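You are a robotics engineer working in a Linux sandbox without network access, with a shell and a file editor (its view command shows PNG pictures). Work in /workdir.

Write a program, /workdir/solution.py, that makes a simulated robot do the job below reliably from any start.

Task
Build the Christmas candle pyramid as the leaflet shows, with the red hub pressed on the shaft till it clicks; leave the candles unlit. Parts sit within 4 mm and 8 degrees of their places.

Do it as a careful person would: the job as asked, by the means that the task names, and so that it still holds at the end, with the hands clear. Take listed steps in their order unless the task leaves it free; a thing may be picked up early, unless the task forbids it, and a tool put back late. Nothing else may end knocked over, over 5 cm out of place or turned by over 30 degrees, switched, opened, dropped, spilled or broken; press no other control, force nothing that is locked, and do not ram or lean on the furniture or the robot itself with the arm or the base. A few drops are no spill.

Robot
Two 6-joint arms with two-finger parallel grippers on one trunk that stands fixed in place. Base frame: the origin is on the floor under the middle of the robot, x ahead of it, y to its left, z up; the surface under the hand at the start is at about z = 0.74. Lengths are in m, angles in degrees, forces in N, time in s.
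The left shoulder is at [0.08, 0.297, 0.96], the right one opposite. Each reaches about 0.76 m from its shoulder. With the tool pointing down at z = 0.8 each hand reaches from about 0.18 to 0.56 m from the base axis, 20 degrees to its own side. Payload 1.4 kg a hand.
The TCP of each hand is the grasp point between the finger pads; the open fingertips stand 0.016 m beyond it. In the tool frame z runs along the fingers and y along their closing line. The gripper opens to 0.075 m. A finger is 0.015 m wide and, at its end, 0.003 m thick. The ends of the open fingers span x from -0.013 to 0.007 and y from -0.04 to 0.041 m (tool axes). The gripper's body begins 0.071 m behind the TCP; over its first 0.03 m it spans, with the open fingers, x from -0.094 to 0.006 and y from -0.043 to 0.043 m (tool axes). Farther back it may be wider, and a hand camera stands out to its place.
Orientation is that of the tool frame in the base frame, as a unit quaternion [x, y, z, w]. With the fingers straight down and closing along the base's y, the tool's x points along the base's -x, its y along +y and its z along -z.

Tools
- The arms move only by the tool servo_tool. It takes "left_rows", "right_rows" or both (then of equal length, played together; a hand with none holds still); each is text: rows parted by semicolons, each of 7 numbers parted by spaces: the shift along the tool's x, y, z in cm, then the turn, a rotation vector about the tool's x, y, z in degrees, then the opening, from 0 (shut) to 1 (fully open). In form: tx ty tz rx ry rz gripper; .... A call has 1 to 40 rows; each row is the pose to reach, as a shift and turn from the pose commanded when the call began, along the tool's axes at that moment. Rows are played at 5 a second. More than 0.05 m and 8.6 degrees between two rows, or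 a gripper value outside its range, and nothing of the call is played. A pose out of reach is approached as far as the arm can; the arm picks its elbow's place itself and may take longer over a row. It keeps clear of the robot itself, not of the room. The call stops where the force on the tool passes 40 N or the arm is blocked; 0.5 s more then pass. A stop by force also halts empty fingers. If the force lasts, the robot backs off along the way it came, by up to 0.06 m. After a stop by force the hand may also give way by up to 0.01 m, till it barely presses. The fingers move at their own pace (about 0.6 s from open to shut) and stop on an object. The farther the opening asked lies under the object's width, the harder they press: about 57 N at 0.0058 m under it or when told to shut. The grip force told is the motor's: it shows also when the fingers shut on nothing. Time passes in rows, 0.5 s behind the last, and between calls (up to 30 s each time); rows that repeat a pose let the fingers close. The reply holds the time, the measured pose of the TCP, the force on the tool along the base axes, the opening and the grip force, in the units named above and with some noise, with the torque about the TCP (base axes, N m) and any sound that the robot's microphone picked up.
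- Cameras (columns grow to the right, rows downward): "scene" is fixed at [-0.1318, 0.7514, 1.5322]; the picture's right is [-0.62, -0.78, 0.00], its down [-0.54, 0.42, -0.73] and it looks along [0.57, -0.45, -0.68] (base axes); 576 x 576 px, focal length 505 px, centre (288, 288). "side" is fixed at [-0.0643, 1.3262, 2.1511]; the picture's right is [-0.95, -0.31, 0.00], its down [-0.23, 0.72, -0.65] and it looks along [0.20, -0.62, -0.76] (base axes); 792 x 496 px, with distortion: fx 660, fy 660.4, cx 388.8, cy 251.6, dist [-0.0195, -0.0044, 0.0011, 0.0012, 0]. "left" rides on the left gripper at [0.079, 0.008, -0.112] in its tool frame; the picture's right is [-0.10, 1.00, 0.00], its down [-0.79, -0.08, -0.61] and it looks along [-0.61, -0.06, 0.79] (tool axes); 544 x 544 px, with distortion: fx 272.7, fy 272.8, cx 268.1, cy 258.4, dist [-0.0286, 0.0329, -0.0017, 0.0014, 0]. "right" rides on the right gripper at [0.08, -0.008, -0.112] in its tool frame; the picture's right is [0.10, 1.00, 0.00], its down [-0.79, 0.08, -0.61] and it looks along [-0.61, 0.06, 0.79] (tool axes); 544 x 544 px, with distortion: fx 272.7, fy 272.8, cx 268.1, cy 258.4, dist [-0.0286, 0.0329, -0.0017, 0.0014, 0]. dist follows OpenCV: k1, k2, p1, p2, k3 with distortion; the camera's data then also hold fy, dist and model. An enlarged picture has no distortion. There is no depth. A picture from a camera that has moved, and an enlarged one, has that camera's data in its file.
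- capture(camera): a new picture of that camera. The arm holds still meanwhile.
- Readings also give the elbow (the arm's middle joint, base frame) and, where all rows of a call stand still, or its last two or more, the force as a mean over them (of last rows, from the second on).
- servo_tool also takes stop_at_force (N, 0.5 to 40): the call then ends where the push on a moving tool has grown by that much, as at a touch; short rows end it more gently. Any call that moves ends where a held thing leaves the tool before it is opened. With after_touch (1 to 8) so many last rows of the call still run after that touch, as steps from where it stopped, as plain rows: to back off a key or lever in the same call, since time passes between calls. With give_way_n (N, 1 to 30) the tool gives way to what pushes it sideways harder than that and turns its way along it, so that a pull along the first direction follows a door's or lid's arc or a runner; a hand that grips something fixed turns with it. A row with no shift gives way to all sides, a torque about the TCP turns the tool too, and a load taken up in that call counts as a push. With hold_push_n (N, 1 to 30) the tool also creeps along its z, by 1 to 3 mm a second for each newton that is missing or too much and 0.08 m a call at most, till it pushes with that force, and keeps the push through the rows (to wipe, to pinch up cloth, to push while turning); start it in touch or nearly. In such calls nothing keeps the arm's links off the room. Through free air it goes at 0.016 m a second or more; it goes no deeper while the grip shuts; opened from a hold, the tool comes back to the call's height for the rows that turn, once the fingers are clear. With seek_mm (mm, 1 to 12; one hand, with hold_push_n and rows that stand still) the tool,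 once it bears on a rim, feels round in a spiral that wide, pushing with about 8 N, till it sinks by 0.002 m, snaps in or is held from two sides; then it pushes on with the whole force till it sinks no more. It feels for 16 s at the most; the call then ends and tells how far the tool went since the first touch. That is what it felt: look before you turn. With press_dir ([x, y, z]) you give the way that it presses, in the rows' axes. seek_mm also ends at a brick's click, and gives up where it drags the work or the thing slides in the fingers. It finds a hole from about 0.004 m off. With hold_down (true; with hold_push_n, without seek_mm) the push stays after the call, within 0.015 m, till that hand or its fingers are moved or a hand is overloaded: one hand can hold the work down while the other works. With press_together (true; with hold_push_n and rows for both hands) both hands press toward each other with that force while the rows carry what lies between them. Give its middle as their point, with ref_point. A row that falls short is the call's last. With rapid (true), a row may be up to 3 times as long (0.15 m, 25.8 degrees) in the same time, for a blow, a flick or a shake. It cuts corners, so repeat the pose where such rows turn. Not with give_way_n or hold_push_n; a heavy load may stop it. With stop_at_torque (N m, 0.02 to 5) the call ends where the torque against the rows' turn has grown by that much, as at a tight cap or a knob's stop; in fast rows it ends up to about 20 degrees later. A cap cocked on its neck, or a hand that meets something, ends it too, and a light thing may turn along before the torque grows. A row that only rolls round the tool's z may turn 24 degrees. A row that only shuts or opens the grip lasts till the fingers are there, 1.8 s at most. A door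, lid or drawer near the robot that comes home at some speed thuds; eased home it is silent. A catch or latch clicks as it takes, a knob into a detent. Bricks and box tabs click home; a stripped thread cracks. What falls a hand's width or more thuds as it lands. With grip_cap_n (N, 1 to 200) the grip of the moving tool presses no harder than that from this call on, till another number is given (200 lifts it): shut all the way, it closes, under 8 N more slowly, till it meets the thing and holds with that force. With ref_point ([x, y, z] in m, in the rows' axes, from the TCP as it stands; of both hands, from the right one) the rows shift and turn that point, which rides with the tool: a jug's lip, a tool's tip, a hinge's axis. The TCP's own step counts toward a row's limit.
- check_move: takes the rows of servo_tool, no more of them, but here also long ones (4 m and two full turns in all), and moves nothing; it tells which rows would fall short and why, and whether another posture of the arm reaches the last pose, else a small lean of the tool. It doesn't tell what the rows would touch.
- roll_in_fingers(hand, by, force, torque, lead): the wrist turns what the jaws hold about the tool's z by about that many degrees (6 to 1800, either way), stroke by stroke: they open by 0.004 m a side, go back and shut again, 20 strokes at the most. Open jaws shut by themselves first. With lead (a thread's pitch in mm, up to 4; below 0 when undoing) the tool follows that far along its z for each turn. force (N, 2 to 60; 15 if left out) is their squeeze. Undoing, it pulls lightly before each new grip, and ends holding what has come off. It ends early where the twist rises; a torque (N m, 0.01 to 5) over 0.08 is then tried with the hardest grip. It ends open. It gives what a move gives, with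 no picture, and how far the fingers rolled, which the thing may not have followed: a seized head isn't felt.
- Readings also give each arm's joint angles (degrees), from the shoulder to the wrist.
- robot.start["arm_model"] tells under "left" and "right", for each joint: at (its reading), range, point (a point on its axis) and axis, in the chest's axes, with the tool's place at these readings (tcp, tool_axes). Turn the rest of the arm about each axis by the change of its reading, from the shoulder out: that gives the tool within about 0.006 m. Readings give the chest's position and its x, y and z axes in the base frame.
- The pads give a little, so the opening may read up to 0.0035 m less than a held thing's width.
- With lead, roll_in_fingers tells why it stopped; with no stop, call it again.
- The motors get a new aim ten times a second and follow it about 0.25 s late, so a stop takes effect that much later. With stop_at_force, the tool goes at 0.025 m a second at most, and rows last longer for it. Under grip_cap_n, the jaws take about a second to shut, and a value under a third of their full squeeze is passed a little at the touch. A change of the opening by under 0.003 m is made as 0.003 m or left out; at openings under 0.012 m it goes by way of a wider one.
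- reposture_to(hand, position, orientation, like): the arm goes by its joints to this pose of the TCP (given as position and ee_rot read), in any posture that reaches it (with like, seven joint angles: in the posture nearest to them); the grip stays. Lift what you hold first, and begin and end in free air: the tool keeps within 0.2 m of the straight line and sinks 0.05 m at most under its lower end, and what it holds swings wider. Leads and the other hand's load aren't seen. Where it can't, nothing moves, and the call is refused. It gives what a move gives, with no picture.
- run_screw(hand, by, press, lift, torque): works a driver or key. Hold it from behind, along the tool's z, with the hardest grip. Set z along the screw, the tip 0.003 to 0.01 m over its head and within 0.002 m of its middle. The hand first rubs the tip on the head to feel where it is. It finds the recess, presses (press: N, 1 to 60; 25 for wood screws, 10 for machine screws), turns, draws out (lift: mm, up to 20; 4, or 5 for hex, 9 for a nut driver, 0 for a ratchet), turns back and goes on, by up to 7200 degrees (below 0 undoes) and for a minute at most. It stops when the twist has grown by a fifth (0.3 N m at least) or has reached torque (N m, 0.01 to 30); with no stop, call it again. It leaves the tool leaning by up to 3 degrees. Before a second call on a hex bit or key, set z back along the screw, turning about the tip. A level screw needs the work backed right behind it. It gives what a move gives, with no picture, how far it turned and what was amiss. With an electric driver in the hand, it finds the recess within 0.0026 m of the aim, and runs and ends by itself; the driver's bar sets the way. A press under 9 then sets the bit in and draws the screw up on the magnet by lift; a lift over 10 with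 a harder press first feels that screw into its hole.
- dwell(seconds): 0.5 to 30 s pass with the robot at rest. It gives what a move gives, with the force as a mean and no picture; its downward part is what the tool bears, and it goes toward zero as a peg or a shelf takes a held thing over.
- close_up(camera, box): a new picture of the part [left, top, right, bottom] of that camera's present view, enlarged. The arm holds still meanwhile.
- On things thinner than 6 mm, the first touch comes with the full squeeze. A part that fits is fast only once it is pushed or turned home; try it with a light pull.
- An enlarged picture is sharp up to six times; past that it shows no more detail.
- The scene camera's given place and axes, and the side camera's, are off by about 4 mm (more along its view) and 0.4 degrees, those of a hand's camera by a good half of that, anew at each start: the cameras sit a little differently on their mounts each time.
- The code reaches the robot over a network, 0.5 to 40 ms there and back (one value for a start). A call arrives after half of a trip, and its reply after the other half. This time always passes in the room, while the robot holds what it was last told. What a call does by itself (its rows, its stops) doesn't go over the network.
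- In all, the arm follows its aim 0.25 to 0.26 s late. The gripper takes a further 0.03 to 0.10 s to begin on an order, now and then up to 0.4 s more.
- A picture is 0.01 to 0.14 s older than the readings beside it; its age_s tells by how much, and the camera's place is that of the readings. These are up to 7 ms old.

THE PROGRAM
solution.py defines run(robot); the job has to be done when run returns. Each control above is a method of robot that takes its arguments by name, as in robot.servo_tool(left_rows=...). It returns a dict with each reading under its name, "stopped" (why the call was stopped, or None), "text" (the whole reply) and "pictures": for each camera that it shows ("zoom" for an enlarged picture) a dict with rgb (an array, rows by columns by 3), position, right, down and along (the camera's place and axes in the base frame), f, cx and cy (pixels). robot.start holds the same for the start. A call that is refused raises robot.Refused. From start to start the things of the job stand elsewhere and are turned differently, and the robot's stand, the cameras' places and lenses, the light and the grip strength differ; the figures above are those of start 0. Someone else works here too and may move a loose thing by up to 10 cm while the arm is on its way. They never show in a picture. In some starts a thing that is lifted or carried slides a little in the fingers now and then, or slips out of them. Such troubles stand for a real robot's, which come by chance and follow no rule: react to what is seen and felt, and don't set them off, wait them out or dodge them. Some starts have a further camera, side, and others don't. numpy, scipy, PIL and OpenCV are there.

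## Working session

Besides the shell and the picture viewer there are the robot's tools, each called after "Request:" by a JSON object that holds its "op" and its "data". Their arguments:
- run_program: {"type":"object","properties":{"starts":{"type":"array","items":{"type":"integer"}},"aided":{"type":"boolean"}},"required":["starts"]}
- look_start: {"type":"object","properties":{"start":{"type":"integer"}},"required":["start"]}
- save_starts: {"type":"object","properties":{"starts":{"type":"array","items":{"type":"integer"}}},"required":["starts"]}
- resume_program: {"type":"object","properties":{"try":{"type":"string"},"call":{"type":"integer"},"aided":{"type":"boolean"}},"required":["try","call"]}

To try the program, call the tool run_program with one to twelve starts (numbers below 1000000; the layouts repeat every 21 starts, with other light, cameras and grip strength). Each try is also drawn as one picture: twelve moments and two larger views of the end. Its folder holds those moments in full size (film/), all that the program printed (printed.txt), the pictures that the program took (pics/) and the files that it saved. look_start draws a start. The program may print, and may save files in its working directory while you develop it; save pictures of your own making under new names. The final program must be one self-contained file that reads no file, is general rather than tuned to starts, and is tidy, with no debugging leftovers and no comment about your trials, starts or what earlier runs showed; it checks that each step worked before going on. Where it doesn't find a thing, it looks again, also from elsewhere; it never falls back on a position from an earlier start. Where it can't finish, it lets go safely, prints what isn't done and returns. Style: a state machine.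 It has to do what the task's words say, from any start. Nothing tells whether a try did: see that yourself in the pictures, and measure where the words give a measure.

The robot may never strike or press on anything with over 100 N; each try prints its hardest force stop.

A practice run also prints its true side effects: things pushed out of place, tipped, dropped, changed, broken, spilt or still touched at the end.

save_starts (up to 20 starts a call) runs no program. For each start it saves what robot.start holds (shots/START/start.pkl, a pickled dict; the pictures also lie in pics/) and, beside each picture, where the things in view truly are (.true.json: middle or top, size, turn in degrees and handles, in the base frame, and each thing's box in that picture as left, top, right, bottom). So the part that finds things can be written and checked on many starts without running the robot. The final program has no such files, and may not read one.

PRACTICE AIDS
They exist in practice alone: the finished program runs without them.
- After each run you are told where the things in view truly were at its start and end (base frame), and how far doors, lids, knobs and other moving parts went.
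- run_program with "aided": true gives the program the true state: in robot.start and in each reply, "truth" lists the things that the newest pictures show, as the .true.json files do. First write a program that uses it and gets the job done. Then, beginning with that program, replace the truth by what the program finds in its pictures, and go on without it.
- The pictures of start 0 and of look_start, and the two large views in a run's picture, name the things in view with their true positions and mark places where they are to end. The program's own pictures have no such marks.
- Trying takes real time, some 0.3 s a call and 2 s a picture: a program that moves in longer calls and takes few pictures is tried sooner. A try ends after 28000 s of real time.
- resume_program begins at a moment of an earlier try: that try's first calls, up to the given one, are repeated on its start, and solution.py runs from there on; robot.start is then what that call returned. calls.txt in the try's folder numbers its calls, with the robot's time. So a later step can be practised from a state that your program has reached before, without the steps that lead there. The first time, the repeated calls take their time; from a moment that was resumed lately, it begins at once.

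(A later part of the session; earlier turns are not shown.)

```bash
cd /workdir && cat src/j_hands*
```

```text
# ---------------------------------------------------------------------------------------------
# Handling: each step is aimed and checked through the hands' cameras.
# ---------------------------------------------------------------------------------------------

HOVER = 5 * MM
STUCK = 11.5


class Lost(Exception):
    """A thing is not where it was believed to be."""

    def __init__(self, thing):
        super().__init__('the %s is not where it was' % thing.kind.name)
        self.thing = thing


def resting(scale):
    """How a thing may slide and turn on what it lies on."""
    return spread(vec(1, 1, 0.2) * scale, vec(0.15, 0.15, 1) * scale)


def in_hand(thing, scale):
    """How a thing may shift and swing between the pads, in the tool's axes."""
    lever = np.eye(6)
    lever[:3, 3:] = np.cross(thing.local[:3, 3], np.eye(3))
    return lever @ spread(vec(2, 0.5, 2) * scale, vec(1.5, 4, 1.5) * scale) @ lever.T


def play(thing, scale):
    """How a thing may have moved, and each of the parts that carry it."""
    noises = {}
    for part in thing.chain():
        if isinstance(part, Thing):
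            if part.parent is None:
                noises[part] = resting(scale) if part.kind.holds else spread(vec(1, 1, 0) * scale, vec(0, 0, 0.6) * scale)
            elif isinstance(part.parent, Thing):
                noises[part] = spread(vec(0.3, 0.3, 0.15) * scale, vec(0.6, 0.6, 0 if part.fast else 4 if part.kind.round else 2) * scale)
            else:
                noises[part] = in_hand(part, scale / 2)
    return noises


def stirred(T, radius, count):
    """Poses on a level spiral out from T, and T again."""
    return [shifted(T, polar(radius * math.sqrt(k / count), k * 1.1)) for k in range(count + 1)] + [T]


class Hands:
    def __init__(self, world):
        self.world = world

    def sight(self, eyes, things, scale, reaches, spot=None, wide=2, least=0.42, content=0.62):
        """Measures things, and what carries them, in enlarged pictures of a spot from each of the eyes and whole
        ones from so many of them. Unless it is content with their support, it searches wider.
        Raises Lost for one that has less than the least. A carrier vouches for what is hidden on or behind it,
        and a round one shows its turn by what it carries."""
        spot = spot or (things[0].middle, things[0].shape.radius * 1.15 + 5 * MM)
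        views = [arm.snap() for arm in eyes[:wide]] + [arm.snap(*spot) for arm in eyes]
        loose = things + [rider for rider in self.world.things if rider.parent in things and rider.parent.kind.round]

        def support(fit, thing):
            share, count = fit.support(thing)
            if count >= 40:
                return share
            return support(fit, thing.parent) if thing.seat else share * (count >= 20) if len(things) == 1 else 1

        def attempt(scale, reaches):
            fit = self.world.match(eyes, views, {part: noise for thing in loose for part, noise in play(thing, scale).items()}, reaches)
            shares = [support(fit, thing) for thing in things]
            return min(shares), things[np.argmin(shares)], fit

        share, weakest, fit = attempt(scale, reaches)
        if share < content:
            wider = attempt(7, (20, 12, 6, *reaches[-2:]))
            if wider[0] > max(share + 0.12, 0.55):
                share, weakest, fit = wider
        if share < least:
            raise Lost(weakest)
        self.world.accept(fit)
        return views

    def face(self, thing, views):
        """Finds out which way the snowman faces, or which side of a paddle is up."""
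        solids = [solid for solid in self.world.solids() if solid is not thing]
        if thing.kind.name == 'snowman':
            thing.facing = respin(thing, thing.facing + spin_scores(thing.T, thing.shape.spots, views, solids + [thing]))
            log('   facing', '%.1f' % thing.facing.max(), '%.1f' % thing.facing[12:-12].max(), 'yaw %.0f' % (yaw_of(thing.T) / DEG))
        elif thing.shape.flat:
            own, twin = twins(Frame(thing.T, None, thing.shape))
            merits = [refine(frame, views, solids, 1, (4, 2, 1.2))[1] for frame in (own, twin)]
            log('   twin', np.array(merits))
            if merits[1] > merits[0] + 1:
                thing.local = thing.local @ inv(thing.T) @ twin.T

    def try_swings(self, thing, views):
        """A stepped outline nearly fits at a wrong swing between the pads, too. Takes another that fits clearly better."""
        start, covariance, results = thing.local, thing.covariance, []
        for swing in (0, -12, 12):
            thing.local = turned(start, ry(swing * DEG), PADS)
            fit = Fit(views, [thing], self.world.solids(), {thing: in_hand(thing, 1)}, (4, 2, 1.2))
            share = fit.support(thing)[0]
            results.append((share, thing.local, fit.spread(thing)) if swing else (max(share + 0.07, 0.6), start, covariance))
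        _, thing.local, thing.covariance = max(results, key=operator.itemgetter(0))
        if thing.local is not start: log('   swung', [round(r[0], 2) for r in results], gap(start, thing.local) / vec(MM, MM, MM, DEG, DEG, DEG))  # dev

    def study(self, thing):
        """Looks at the snowman from one side after another till it is clear which way it faces."""
        for k in range(4):
            if thing.facing[0] - max(thing.facing[12:-12].max(), 0) > 4:
                break
            toward = -thing.T[:3, 0] - 0.5 * EZ + self.world.rng.normal(0, 0.2 * k, 3)
            self.face(thing, self.sight([self.world.go_to_see(thing, toward)], [thing], 1, (8, 4, 2, 1.2)))

    def examine(self, thing):
        """Whether a close look, from one side or another, shows a thing about where it is believed to be."""
        inward = unit(thing.chain()[-1].middle - thing.middle + 5 * MM * EX) * (1, 1, 0)
        for k in range(4):
            with contextlib.suppress(Lost, NoWay):
                arm = self.world.go_to_see(thing, inward + vec(0.5, 0, -0.8) + self.world.rng.normal(0, 0.3 * k, 3))
                self.face(thing, self.sight([arm], [thing], 2, (7, 4, 2, 1.2), least=0.5))
                if thing.kind.name == 'snowman':
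                    self.study(thing)
                return True
        return False

    def close_on(self, thing, grip):
        """Goes to just behind the grip's pose, aims, goes in and shuts the fingers.
        Where there is little room, or a finger lands on something, it aims again from close by."""
        arm, near = grip.arm, 12 * MM
        self.world.travel(arm, arm.angles(thing.T @ grip.G @ pose((0, 0, -BACK_OFF)))[0], grip.opening)
        self.sight([arm], [thing], 2, (9, 5, 2.5, 1.2), least=0.35 if self.world.holder(thing) else 0.42)
        arm.glide(thing.T @ grip.G @ pose((0, 0, -near)), 10 * MM)
        back, landings = near * (not thing.kind.holds or grip.opening < grip.width + TAKE_GAP - MM), 0
        for patience in itertools.count():
            if patience > 10 or landings > 2 or patience and arm.force @ arm.hand.T[:3, 2] < -22:
                raise Blocked('the fingers do not get round the %s' % thing.kind.name)
            goal = grip.G @ pose((0, 0, -back))
            arm.hover(thing.T @ goal)
            self.sight([arm], [thing], 0.5, (4, 2, 1.2), least=0.12)
            miss = gap(arm.hand.T, thing.T @ goal)[:3] @ arm.hand.T[:3, :3]
            log('   grasp', 'near' if back else 'miss', miss * 1000, arm.force)
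            aimed = (np.abs(miss) < vec(2.2, 1.5, 2.2) * MM * (1 + patience / 6)).all()
            landed = miss[2] > 4 * MM and not back
            if aimed and not back:
                break
            if aimed or landed:
                back, arm.droop, landings = near - back, arm.droop * aimed, landings + landed
        arm.set_grip(0)
        log('   width', arm.width * 1000, grip.width * 1000)
        if not max(grip.width - 5 * MM, EMPTY) < arm.width < grip.width + 6 * MM:
            arm.set_grip(grip.opening)
            raise Lost(thing)

    def hold(self, arm, thing):
        thing.attach(arm.hand, spread(0.5, 0.5))
        thing.local = inv(thing.kind.squared(inv(thing.local), arm.width))
        arm.held, thing.seat, thing.facing = thing, None, thing.facing * 0.6

    def open(self, arm):
        arm.held = None
        arm.set_grip(arm.width + LEAVE_GAP + 2 * MM)

    def ways_out(self, arm):
        """Poses a little way off, the freest first."""
        T = arm.hand.T
        ways = unit(vec(*filter(any, itertools.product((-1, 0, 1), repeat=3)))) @ T[:3, :3].T
        poses = shifted(T, ways * np.linspace(0.25, 1, 4)[:, None, None] * BACK_OFF)
        q, room = arm.angles(poses)
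        clear = self.world.space(arm).clearance(q, arm.width, arm.load()).reshape(room.shape)
        merit = 2 * clear.min(0) + clear[-1] + 10 * MM * ways @ (EZ if arm.held else -T[:3, 2]) + np.minimum(room[-1], 0)
        return poses[-1, np.argsort(-merit)[:5]]

    def withdraw(self, arm, T, speed):
        """Goes to a pose or, if that is out of reach, some other way into the open."""
        try:
            arm.glide(T, speed)
        except (NoWay, Short) as trouble:
            log('   withdraw', repr(trouble))
            for T in self.ways_out(arm):
                with contextlib.suppress(NoWay, Short):
                    arm.glide(T, speed)
                    return arm.settle()
            raise

    def back_off(self, arm):
        self.withdraw(arm, arm.hand.T @ pose((0, 0, -BACK_OFF)), 8 * MM)

    def lift(self, arm):
        """Raises the hand till what it holds is clear of all else."""
        T = shifted(arm.hand.T, np.outer((25, 35, 45, 55, 65), EZ) * MM)
        q, room = arm.angles(T)
        clear = self.world.space(arm).clearance(q, arm.width, arm.load())
        self.withdraw(arm, T[np.argmax((room > 0) & (clear > 2 * MM))], 6 * MM)

    def glance(self, arm):
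        """Measures the held thing with the hand's own camera. The fingers may hide too much of it,
        unless it is a paddle that isn't seen edge-on."""
        if arm.width < EMPTY:
            raise Lost(arm.held)
        try:
            self.face(arm.held, self.sight([arm], [arm.held], 2, (7, 4, 2, 1.2), least=0.6))
        except Lost:
            arm.held.covariance = arm.held.covariance + in_hand(arm.held, 1)
            if arm.held.shape.flat and arm.width > THIN:
                raise

    def take(self, thing, grip):
        arm = grip.arm
        self.world.park(self.world.other(arm))
        self.close_on(thing, grip)
        T = arm.hand.T
        self.hold(arm, thing)
        self.lift(arm)
        log('   lifted', arm.force)
        if arm.force[2] < -STUCK:
            arm.glide(T, 4 * MM)
            thing.unseat()
            self.open(arm)
            raise Blocked('the %s is stuck' % thing.kind.name)
        self.glance(arm)

    def hand_over(self, thing, grip, posture):
        world, taker = self.world, grip.arm
        giver = world.other(taker)
        world.park(taker)
        world.travel(giver, posture)
        self.glance(giver)
        self.close_on(thing, grip)
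        self.hold(taker, thing)
        self.open(giver)
        self.back_off(giver)
        self.glance(taker)
        world.park(giver)

    def measure(self, eyes, seat, scale, reaches, strain=0.0, wide=1):
        """How far the held thing is off a seat's axis and above its floor."""
        arm, thing = eyes[0], eyes[0].held
        spot = (seat.T[:3, 3] + EZ * seat.depth + thing.middle) / 2, max(50 * MM, 0.85 * thing.shape.radius)
        arm.strain, sunk = strain, -seat.miss(thing)[2] < seat.depth - 5 * MM
        try:
            views = self.sight(eyes, [thing, seat.carrier], scale, reaches, spot, wide, 0.3, 0.42 if sunk else 0.62)
        finally:
            arm.strain = 0.0
        if wide > 1:
            self.face(thing, views)
        if len(eyes) > 1 and not strain and thing.kind.name in ('tree', 'snowman'):
            self.try_swings(thing, views)
        miss = seat.miss(thing)
        log('   at', (miss[:3] + EZ * seat.depth) * 1000, miss[3:] / DEG, 'short', arm.shortfall() * 1000, arm.force)
        return norm(miss[:2]), -miss[2]

    def insert(self, eyes, seat):
        """Lines the held thing up over a seat, feels for the hole and lowers the thing into it."""
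        arm, thing = eyes[0], eyes[0].held

        def over(height):
            return shifted(seat.goal(thing), EZ * height) @ inv(thing.local)

        for attempt in range(8):
            for _ in range(3):
                arm.hover(over(seat.depth + HOVER))
                if self.measure(eyes, seat, 0.5, (4, 2, 1))[0] < 2.2 * MM:
                    break
            arm.creep([over(seat.depth + MM)] + stirred(over(seat.depth - 3.5 * MM), min(1.5 + attempt / 2, 3) * MM, 6 + 2 * attempt))
            aside, height = self.measure(eyes, seat, 0.6, (4, 2, 1), 0.3)
            stalls = 0
            while height > seat.slack and stalls < 3:
                if height > seat.depth - 1.5 * MM and (aside > 1.1 * MM or stalls):
                    break
                before, push = height, 2 * stalls + 1.5 * (seat.slack < 2 * MM)
                arm.creep(stirred(over(max(height - (4 if stalls else 9) * MM, 0)), MM, 5), push)
                aside, height = self.measure(eyes, seat, 0.7, (5, 2.5, 1.2), push / 6)
                stalls += height > before - 1.5 * MM
            if height <= seat.slack + 1.2 * MM * (stalls > 2):
                return
            arm.creep([shifted(arm.hand.T, EZ * (seat.depth + 2 * HOVER - height))])
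        raise Blocked('it does not go in')

    def put(self, arm, seats, T):
        """Brings the held thing through some guides into the last of the seats, where the hand's pose will be T."""
        world, thing, seat = self.world, arm.held, seats[-1]
        world.park(world.other(arm))
        mouth = seats[0].T[:3, 3] + EZ * seats[0].depth
        world.travel(arm, arm.angles(shifted(T, mouth + EZ * 15 * MM - seat.T[:3, 3]))[0])
        eyes = world.watch(arm, mouth + np.vstack([with_z(ring(12 * MM, 4), z * MM) for z in (2, 20)]), [thing])
        log('   eyes', len(eyes), [unit(mouth - eye.camera.T[:3, 3]) for eye in eyes], norm(mouth - eyes[-1].camera.T[:3, 3]))
        self.measure(eyes, seats[0], 2, (8, 4, 2, 1.2), wide=2)
        if norm(seats[0].miss(thing)[3:]) > 20 * DEG:
            return
        for stage in seats:
            self.insert(eyes, stage)
        arm.creep([arm.hand.T])
        thing.attach(seat.carrier, spread(0.8, 1.5))
        thing.seat, thing.facing = seat, thing.facing * 0.3
        self.open(arm)
        self.back_off(arm)
        self.face(thing, self.sight(eyes, [thing, seat.carrier], 1.5, (5, 2.5, 1.2), content=0.42))
        log('   final', seat.miss(thing) / vec(MM, MM, MM, DEG, DEG, DEG), 'at', thing.local[:3, 3] * 1000)

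    def press(self, thing, grip):
        """Presses a thing straight down, harder and harder, till it clicks."""
        arm = grip.arm
        self.world.park(self.world.other(arm))
        self.close_on(thing, grip)
        T, clicks = arm.hand.T, arm.clicks
        T = shifted(T, EZ * min(thing.seat.miss(thing)[2], 0))
        log('   press', arm.side, 'lead', arm.lead(arm.q, -EZ * 25) / DEG, 'miss', thing.seat.miss(thing)[:3] * 1000)
        for push in np.linspace(0, MOST_PUSH, 11)[1:]:
            clicked = arm.clicks > clicks
            arm.creep([T, T], push)
            log('   push', push, 'defl', (arm.aim() - arm.reading) / DEG, 'force', arm.force, 'short', arm.shortfall() * 1000)
            if clicked or arm.clicks > clicks and arm.force[2] > 28:
                break
        arm.creep([T])
        self.open(arm)
        self.back_off(arm)
        self.sight([arm], [thing], 2, (7, 4, 2, 1.2))
        log('   pressed', thing.seat.miss(thing) / vec(MM, MM, MM, DEG, DEG, DEG), 'at', thing.local[:3, 3] * 1000, 'base', thing.chain()[-1].T[:3, 3] * 1000)

    def steer(self, handle, carrier, grip, turn, shift):
        """Turns and shifts a carrier by a handle: itself or a part that sits on it."""
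        arm = grip.arm
        self.world.park(self.world.other(arm))
        self.close_on(handle, grip)
        start, parent = arm.hand.T, carrier.parent
        shares = np.linspace(0, 1, 2 + int(max(abs(turn) / (5 * DEG), norm(shift) / (5 * MM))))[1:]
        goals, lead = np.array([steering(carrier, turn * share, shift * share) @ start for share in shares]), np.zeros(3)
        try:
            arm.follow(arm.angles(goals)[0], 8 * MM)
            for _ in range(3):
                lag = (goals[-1] - arm.hand.T)[:3, 3] * (1, 1, 0)
                log('   lag', lag * 1000, arm.force)
                if norm(lag) > 5 * MM and norm(lead + lag) < 40 * MM and arm.angles(shifted(goals[-1], lead + lag))[1] > 0:
                    lead = lead + lag
                    arm.glide(shifted(goals[-1], lead), 6 * MM)
            if lead.any():
                arm.creep([arm.hand.T])
        finally:
            motion = arm.hand.T @ inv(start)
            drift = (apply(motion, carrier.T[:3, 3]) - carrier.T[:3, 3]) * (1, 1, 0)
            T = steering(carrier, yaw_of(motion), drift * (parent is None)) @ carrier.T
            carrier.local = T if parent is None else inv(parent.T) @ T
        log('   steered', yaw_of(motion) / DEG, drift * 1000, arm.force)
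        self.open(arm)
        self.back_off(arm)
        self.sight([arm], [handle], 3, (12, 7, 3.5, 1.5))

    # ----- after a trouble

    def get_free(self, trouble=None):
        """Finds out what the hands still hold. An empty one opens and backs off; then a full one rises."""
        world, stopped = self.world, isinstance(trouble, Stopped)
        reply = world.arms[0].robot.dwell(seconds=1)
        for arm in world.arms:
            arm.take_in(reply)
            arm.droop, arm.command = np.zeros(3), arm.read_pose(reply) if stopped else arm.command
            if arm.held and (arm.width < EMPTY or '(%s hand): the held thing left' % arm.side in str(trouble)):
                arm.held.lose()
                arm.held = None
        for arm in sorted(world.arms, key=lambda arm: bool(arm.held)):
            if not arm.held and not arm.grip:
                self.open(arm)
            with contextlib.suppress(NoWay, Short):
                if world.space(arm).clearance(arm.q, arm.width, arm.load()) < 6 * MM:
                    self.lift(arm) if arm.held else self.back_off(arm)
            if stopped:
                arm.settle()

    def regain(self, arm):
        """Finds the held thing, however it has slid between the pads. Returns whether it did."""
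        world, thing, pads = self.world, arm.held, arm.hand.T[:3, 3]
        eyes = world.watch(arm, pads + with_z(ring(25 * MM, 4), -20 * MM), [thing])
        views = world.look(eyes, pads - EZ * 0.4 * thing.shape.radius, 1.6 * thing.shape.radius, (9, 5, 2.5))[0]
        frames = [Frame(T, None, thing.shape) for T in slid_poses(thing, views, world.rng)]
        frame, share = best_fit(frames, views, [solid for solid in world.solids() if solid is not thing], 3, (9, 5, 2.5))
        log('   regain', '%.2f' % share, gap(thing.T, frame.T) / vec(MM, MM, MM, DEG, DEG, DEG))
        if share < 0.5:
            return False
        thing.local, thing.covariance, thing.facing = inv(arm.hand.T) @ frame.T, spread(1.5, 2), thing.facing * 0.3
        return True

    def lay_down(self, arm):
        world, thing = self.world, arm.held
        world.park(world.other(arm))
        T = resting_pose(world, arm)
        world.travel(arm, arm.angles(shifted(T, EZ * 20 * MM))[0])
        arm.glide(T, 4 * MM)
        thing.unseat()
        self.open(arm)
        self.back_off(arm)
```

```bash
cd /workdir && cat src/i_grips*
```

```text
# ---------------------------------------------------------------------------------------------
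# Choosing grips: which hand takes a part how, and whether it has to be handed over on the way.
# Scores are lengths, about the room that a grip leaves; 0 or less means that it won't do.
# ---------------------------------------------------------------------------------------------

BACK_OFF = 35 * MM
TAKE_GAP, LEAVE_GAP = 16 * MM, 9 * MM
GOOD = 4.5 * MM
MOST_PUSH = 30
FINGERS = vec((0, -10, 10), (0, 10, 10), (-15, 0, -25)) * MM
SCORE = operator.attrgetter('score')
Grip = collections.namedtuple('Grip', 'arm G width opening score index')
Route = collections.namedtuple('Route', 'score thing grips posture turn')
NO_ROUTE = Route(0, None, [], None, 0)


def softened(scores):
    """Keeps poor scores in their order and above 0."""
    return 0.7 * MM * np.logaddexp(0, scores / (0.7 * MM))


def rate(space, T, openings, lift, watch=None, least=1.5 * MM):
    """Scores hand poses by reach and clearance, there, lifted and on the way in. The camera should see watch."""
    arm = space.arm
    q, room = arm.angles(np.array([T, shifted(T, EZ * lift), *(T @ pose((0, 0, -BACK_OFF * share)) for share in (1, 0.25, 0.55))]))
    room, lean = room.min(0), np.arccos(np.clip(-T[:, 2, 2], -1, 1))
    fine = room > 0.04
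    if watch is not None:
        seen = apply(inv(T @ arm.camera.local), watch)
        fine &= (np.abs(seen[:, :2]) < 0.8 * seen[:, 2:]).all(1)
    clear = np.where(fine, 9 * MM, least)
    for opening, stage in itertools.product(np.unique(openings[fine]), q):
        i = np.flatnonzero((openings == opening) & (clear > least))
        clear[i] = np.minimum(clear[i], space.clearance(stage[i], opening))
    comfort = 4 * np.minimum(room / 0.25, 1) - 5 * np.maximum(lean - 45 * DEG, 0) - 2 * np.abs(q[0, :, 4]) ** 2
    return np.where(clear > least, softened(clear + comfort * MM), 0)


def both(a, b):
    return np.where(np.minimum(a, b) > 0, np.minimum(a, b) * 0.8 + (a + b) * 0.1, 0)


def less(scores, costs):
    return np.where(scores > 0, softened(scores - costs), 0)


def buried(world, thing):
    """Whether lifting the thing would lift another."""
    skins = [apply(other.T, other.shape.skin) for other in world.things if other is not thing and other not in thing.chain()]
    points = apply(inv(shifted(thing.T, np.outer((10, 18, 26), EZ) * MM)), np.vstack(skins))
    return thing.shape.distance(points).min() < -0.5 * MM


def grip_of(arm, kind, scores, i, gap=TAKE_GAP):
    return Grip(arm, kind.grasps[i], kind.widths[i], kind.widths[i] + gap, scores[i], i)


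class Meetings:
    """Finds postures in which one hand can take a thing from the other, with at least so much room between the hands."""

    def __init__(self, world, thing, least):
        self.world, self.thing, self.least = world, thing, least
        self.spaces = {arm: world.space(arm, [thing], alone=True) for arm in world.arms}
        self.offers = {}
        for arm in world.arms:
            side = np.sign(arm.root[1])
            axes = tool_axes(*(grid.ravel() * DEG for grid in np.meshgrid(
                -side * np.arange(-30, 121, 30), np.arange(0, 101, 20), np.arange(-120, 121, 30))))
            nearest = max(0.34, inv(arm.stand)[0, 3] - 0.19)
            spots = vec(*itertools.product((nearest, nearest + 0.07), (-0.06, 0.06), (0.85, 0.92, 0.99)))
            T = (arm.stand @ pose(spots[:, None], axes)).reshape(-1, 4, 4)
            q, room = arm.angles(T)
            self.offers[arm] = T[room > 0.15], q[room > 0.15], room[room > 0.15]

    def apart(self, a, b):
        """The gap between the hands, the second on its way in; none if a camera comes near the other hand's body."""
        points = hand_points(a.arm, a.width + LEAVE_GAP, 'skin')
        ways = [inv(b.G @ pose((0, 0, -b_back))) @ a.G @ pose((0, 0, -a_back))
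                for a_back, b_back in ((0, 0), (0.015, 0), (0, 0.015), (BACK_OFF, 0), (0, BACK_OFF))]
        points = apply(np.float32(ways), np.float32(points))
        palm, stalk = np.cumsum([len(solid.shape.skin) for solid in a.arm.solids()[:2]])
        cameras = (b.arm.hand.shape.distance(points[:, palm:stalk]),
                   b.arm.stalk.shape.distance(points[:, :stalk] - np.float32(b.arm.stalk.local[:3, 3])))
        return hand_distance(b.arm, points, b.opening).min() * (min(map(np.min, cameras)) > FAR - MM)

    def find(self, a, b):
        """The score and the posture of the giver, for the giver's grip a and the taker's b."""
        a = a._replace(G=self.thing.kind.squared(a.G, a.width))
        apart = self.apart(a, b)
        if apart < self.least:
            return 0, None
        T, q, room = self.offers[a.arm]
        taker = T @ inv(a.G) @ b.G
        r, other_room = b.arm.angles(np.array([taker, taker @ pose((0, 0, -BACK_OFF))]))
        room = np.minimum(room, other_room.min(0))
        merit = np.minimum(room, 0.3) - 0.1 * (q[:, 4] ** 2 + r[0, :, 4] ** 2) - 0.5 * T[:, 2, 3] - 0.05 * (T[:, 2, 2] + taker[:, 2, 2])
        order = np.argsort(-merit)
        order = order[room[order] > 0.1][:36]
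        for i in np.array_split(order, 3) if len(order) else ():
            clear = np.min([
                self.spaces[a.arm].clearance(q[i], a.width + LEAVE_GAP, (self.thing.shape, inv(a.G))),
                self.spaces[b.arm].clearance(r[0, i], b.opening),
                self.spaces[b.arm].clearance(r[1, i], b.opening),
                *arms_apart(hull(a.arm, q[i], a.width + LEAVE_GAP), hull(b.arm, r[:, i], b.opening)) - 3 * MM], 0)
            if (clear > 13 * MM).any():
                best = i[np.argmax(clear > 13 * MM)]
                return min(apart - 2 * MM, 9 * MM) + 4 * MM * min(room[best] / 0.25, 1), q[best]
        return 0, None


class Router:
    """Finds the grips that bring one of some like things into one of some seats.
    The seats come round to the hand if the pivot, which carries them, is first turned.
    In a tight place the fingers open less, may graze what lies beside the thing and come nearer to the other hand's."""

    def __init__(self, world, things, seats, pivot, earlier, tight=False):
        self.gap, self.least = (LEAVE_GAP, -1.5 * MM) if tight else (TAKE_GAP, 1.5 * MM)
        self.earlier = [grip.index for grip in earlier.grips if grip.index is not None]
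        self.world, self.things, self.seats, self.pivot, self.tight = world, things, seats, pivot, tight
        self.kind, self.holder = things[0].kind, world.holder(things[0])
        self.taking, self.leaving = functools.cache(self.taking), functools.cache(self.leaving)

    def taking(self, arm, thing, turn=0.0):
        """A score for each of the kind's grasps, to pick the thing up. Askew ones would jam it in a slot."""
        kind, space = self.kind, self.after(turn, arm, [thing])[0]
        scores = rate(space, thing.T @ kind.grasps, kind.widths + self.gap, 25 * MM, least=self.least)
        for G in thing.misses:
            scores *= np.clip(norm(apply(kind.grasps, FINGERS) - apply(G, FINGERS)).max(1) / (20 * MM), 0.3, 1)
        return scores * (kind.square | (thing.T[2, 2] < 0.97) | (thing.T[2, 3] < 4 * MM))

    def after(self, turn, arm, skip):
        """The room for a hand, and the poses of the seats, once the pivot has been turned."""
        before = self.pivot.local
        self.pivot.local = before @ pose(rotation=rz(turn))
        space, places = self.world.space(arm, skip, alone=True), [seat.T for seat in self.seats]
        self.pivot.local = before
        return space, places

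    def uncovering(self, turns):
        """The turn after which the pivot's load is least in the way of a hand that takes one of the things; 0 if none helps."""
        def merit(turn):
            return max(np.mean([self.taking(arm, thing, turn + slip * DEG).max() for slip in (-6, 0, 6)])
                       for arm in self.world.arms for thing in self.things) * (1 - abs(turn) / 20)

        return max([0.0] + turns, key=merit)

    def spoils(self, route):
        """Whether a route's turn would get in the way of its first grip."""
        grip = route.grips[0]
        space = self.after(route.turn, grip.arm, [route.thing])[0]
        return rate(space, route.thing.T @ grip.G[None], vec(grip.opening), 25 * MM, least=-1.5 * MM)[0] < 0.9 * route.score

    def placing(self, arm, G, widths, turn):
        """Scores for grasps at each of the seats. A paddle that is held by its blade can't be pushed in."""
        space, places = self.after(turn, arm, self.things if len(self.things) == 1 else [])
        scores = np.array([rate(space, T @ G, widths + LEAVE_GAP, seat.depth + seat.rise, T[:3, 3]) for seat, T in zip(self.seats, places)])
        hidden = np.array([seat.hidden(apply(G, arm.camera.local[:3, 3])) for seat in self.seats])
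        return less(scores * ~self.kind.by_blade(widths), (5 * hidden + (1.5 + abs(turn) if turn else 0)) * MM)

    def leaving(self, arm, turn):
        """A score for each of the kind's grasps, to put the thing into the best of the seats."""
        kind = self.kind
        scores = self.placing(arm, kind.squared(kind.grasps, kind.widths), kind.widths, turn).max(0)
        alike = scores.reshape(-1, len(kind.likes), len(kind.spins) // len(kind.likes))
        return np.broadcast_to(alike.max(1, keepdims=True), alike.shape).ravel()

    def seating(self, turn):
        """For the thing in the hand: the best score, its seat and the hand's pose there."""
        G = self.kind.likes @ inv(self.holder.held.local)
        scores = self.placing(self.holder, G, np.full(len(G), self.holder.width), turn)
        k, i = np.unravel_index((scores * self.world.rng.uniform(0.97, 1, scores.shape)).argmax(), scores.shape)
        return scores[k, i], self.seats[k], self.seats[k].T @ G[i]

    def direct(self, turns):
        """The best route in one hand."""
        if self.holder:
            return max((Route(self.seating(turn)[0], self.holder.held, [], None, turn) for turn in turns), key=SCORE)
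        best = NO_ROUTE
        for arm, thing, turn in itertools.product(self.world.arms, self.things, turns):
            if self.taking(arm, thing).any():
                scores = less(both(self.taking(arm, thing), self.leaving(arm, turn)), self.kind.costs)
                i = (scores * self.world.rng.uniform(0.95 if not thing.failures else 0.6, 1, len(scores))).argmax()
                best = max(best, Route(scores[i], thing, [grip_of(arm, self.kind, scores, i, self.gap)], None, turn), key=SCORE)
        return best

    def sample(self, arm, scores, count, gap=TAKE_GAP):
        """The grips of the earlier route and some varied others, the better ones the likelier."""
        scores = less(scores, self.kind.costs)
        lots = scores / (1.5 * MM) + self.world.rng.gumbel(size=len(scores)) + 99 * np.isin(np.arange(len(scores)), self.earlier)
        order = np.argsort(-lots)
        return [grip_of(arm, self.kind, scores, i, gap) for i in order[scores[order] > 0][:count]]

    def passing(self, passes, turns):
        """The best route with so many passes from hand to hand. Its posture is the giver's at the first."""
        world, kind, holder, best = self.world, self.kind, self.holder, NO_ROUTE
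        for thing, first in itertools.product(self.things, [holder] if holder else world.arms):
            if best.score > GOOD or not (holder or self.taking(first, thing).any()):
                continue
            meetings = Meetings(world, thing, (3.5 if holder and self.tight else 5) * MM)
            last = world.other(first) if passes % 2 else first
            ends = np.array([self.leaving(last, turn) for turn in turns])
            givers = ([Grip(first, inv(thing.local), first.width, None, 13 * MM, None)] if holder else
                      self.sample(first, self.taking(first, thing), 12, self.gap))
            takers = self.sample(last, ends.max(0) * kind.square, (300 if passes == 1 else 30) if holder else 16)
            middles = self.sample(world.other(first), 13 * MM * kind.square, 150)
            known = {}
            for chain in sorted(itertools.product(givers, *[middles] * (passes - 1), takers), key=lambda chain: -min(map(SCORE, chain))):
                score = min(map(SCORE, chain))
                if best.score and score <= best.score + 0.7 * MM:
                    break
                for a, b in zip(chain, chain[1:]):
                    if score > best.score:
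                        if (id(a), id(b)) not in known:
                            known[id(a), id(b)] = meetings.find(a, b)
                        score = min(score, known[id(a), id(b)][0])
                if score > best.score:
                    best = Route(score, thing, chain, known[id(chain[0]), id(chain[1])][1], turns[ends[:, chain[-1].index].argmax()])
        return best

    def best(self, turns, good):
        """The simplest route that is good enough, or else the best, unless a simpler one is about as good."""
        best = NO_ROUTE
        for passes, some in itertools.product((0, 1, 2), ([0.0], [0.0] + turns)[:1 + bool(turns)]):
            if best.score < max(good - passes * MM, 1e-6):
                route = self.passing(passes, some) if passes else self.direct(some)
                best = route if route.score > 1.25 * best.score else best
        return best


def steering(carrier, turn, shift):
    """The motion that turns a carrier about its upright axis and shifts it."""
    return shifted(turned(pose(), rz(turn), carrier.T[:3, 3]), shift)


def stroke(world, handles, carrier, turn, shift):
    """The handle and the grip on it that take a free hand farthest through such a motion, and the share that they do."""
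    best = (0, 0, None, None)
    count = math.ceil(max(abs(turn) / SPIN, norm(shift) / (10 * MM)))
    for handle, arm in itertools.product(handles, [arm for arm in world.arms if not arm.held]):
        if best[:2] > (1, GOOD):
            break
        kind = handle.kind
        T, costs = handle.T @ kind.grasps, 2 * kind.costs
        scores = rate(world.space(arm, [handle], alone=True), T, kind.widths + TAKE_GAP, 0) * kind.square
        space = world.space(arm, world.riders(carrier), alone=True)
        for k in range(1, count + 1):
            i = np.flatnonzero(scores > 3 * MM)
            if len(i):
                moved = steering(carrier, turn * k / count, shift * k / count) @ T[i]
                scores[i] = np.minimum(scores[i], rate(space, moved, kind.widths[i] + LEAVE_GAP, 0))
                j = np.argmax(np.where(scores > 3 * MM, scores * world.rng.uniform(0.9, 1, len(scores)) - costs, -1))
                if scores[j] > 3 * MM and (k / count, scores[j] - costs[j]) > best[:2]:
                    best = k / count, scores[j] - costs[j], handle, grip_of(arm, kind, scores, j)
    return best[2], best[3], best[0]


def pressing_grip(world, thing):
    """The grip on a thing's best hold in which a push down bends the soft wrist least."""
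    kind, best = thing.kind, (0, None)
    for arm in world.arms:
        T = thing.T @ kind.grasps
        scores = rate(world.space(arm, [thing], alone=True), T, kind.widths + TAKE_GAP, 0)
        for i in np.flatnonzero((scores > 0) & (kind.widths == kind.widths[0])):
            q = arm.angles(T[i])[0]
            lead = arm.lead(q, -EZ * MOST_PUSH)
            if arm.angles(arm.pose_at(q + lead))[1] > 0:
                merit = softened(scores[i]) ** 0.3 / (norm(lead[3:]) + 4 * DEG)
                best = max(best, (merit, grip_of(arm, kind, scores, i)), key=operator.itemgetter(0))
    return best[1]


def resting_pose(world, arm):
    """A pose of the hand in which the held thing lies as low as it can, just above a free spot of the tray,
    and would roll along the table rather than off it."""
    thing, space = arm.held, world.space(arm, alone=True)
    axes = tool_axes(*(grid.ravel() * DEG for grid in np.meshgrid(np.arange(-90, 91, 30), np.arange(-15, 76, 10), np.arange(-90, 91, 45))))
    turns = pose(rotation=axes) @ thing.local
    lowest, middle = apply(turns, thing.shape.corners)[..., 2].min(1), apply(turns, thing.shape.centre)
    spots = vec(*itertools.product(np.arange(-160, 41, 25), np.arange(-320, 321, 32), [2])) * MM
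    openness = np.minimum(norm(spots[:, None, :2] - thinned(space.cloud, 10 * MM)[:, :2]).min(1) - thing.shape.radius, 40 * MM)
    spots, openness = (column[np.argsort(-openness)[:60]] for column in (spots, openness))
    T = pose(spots[:, None] - with_z(middle[:, :2], 0) - np.outer(lowest, EZ), axes).reshape(-1, 4, 4)
    q, room = arm.angles(np.array([T, shifted(T, EZ * 20 * MM), T @ pose((0, 0, -BACK_OFF))]))
    rolling = 12 * MM * np.abs(turns[:, 1, 2]) + 0.1 * np.abs(spots[:, :1] + 60 * MM)
    cost = (middle[:, 2] - lowest - 0.3 * openness[:, None] + rolling).ravel() + 5 * MM * T[:, 2, 2] + 2 * MM / np.maximum(room.min(0), 1e-3)
    order = np.argsort(cost)
    for some in np.array_split(order[room.min(0)[order] > 0.05][:3000], 100):
        some = some[space.clearance(q[0, some], arm.width + LEAVE_GAP) > 2 * MM]
        some = some[space.clearance(q[1, some], arm.width, arm.load()) > 12 * MM]
        if len(some):
            return T[some[0]]
    raise NoWay('no free spot on the tray')
```

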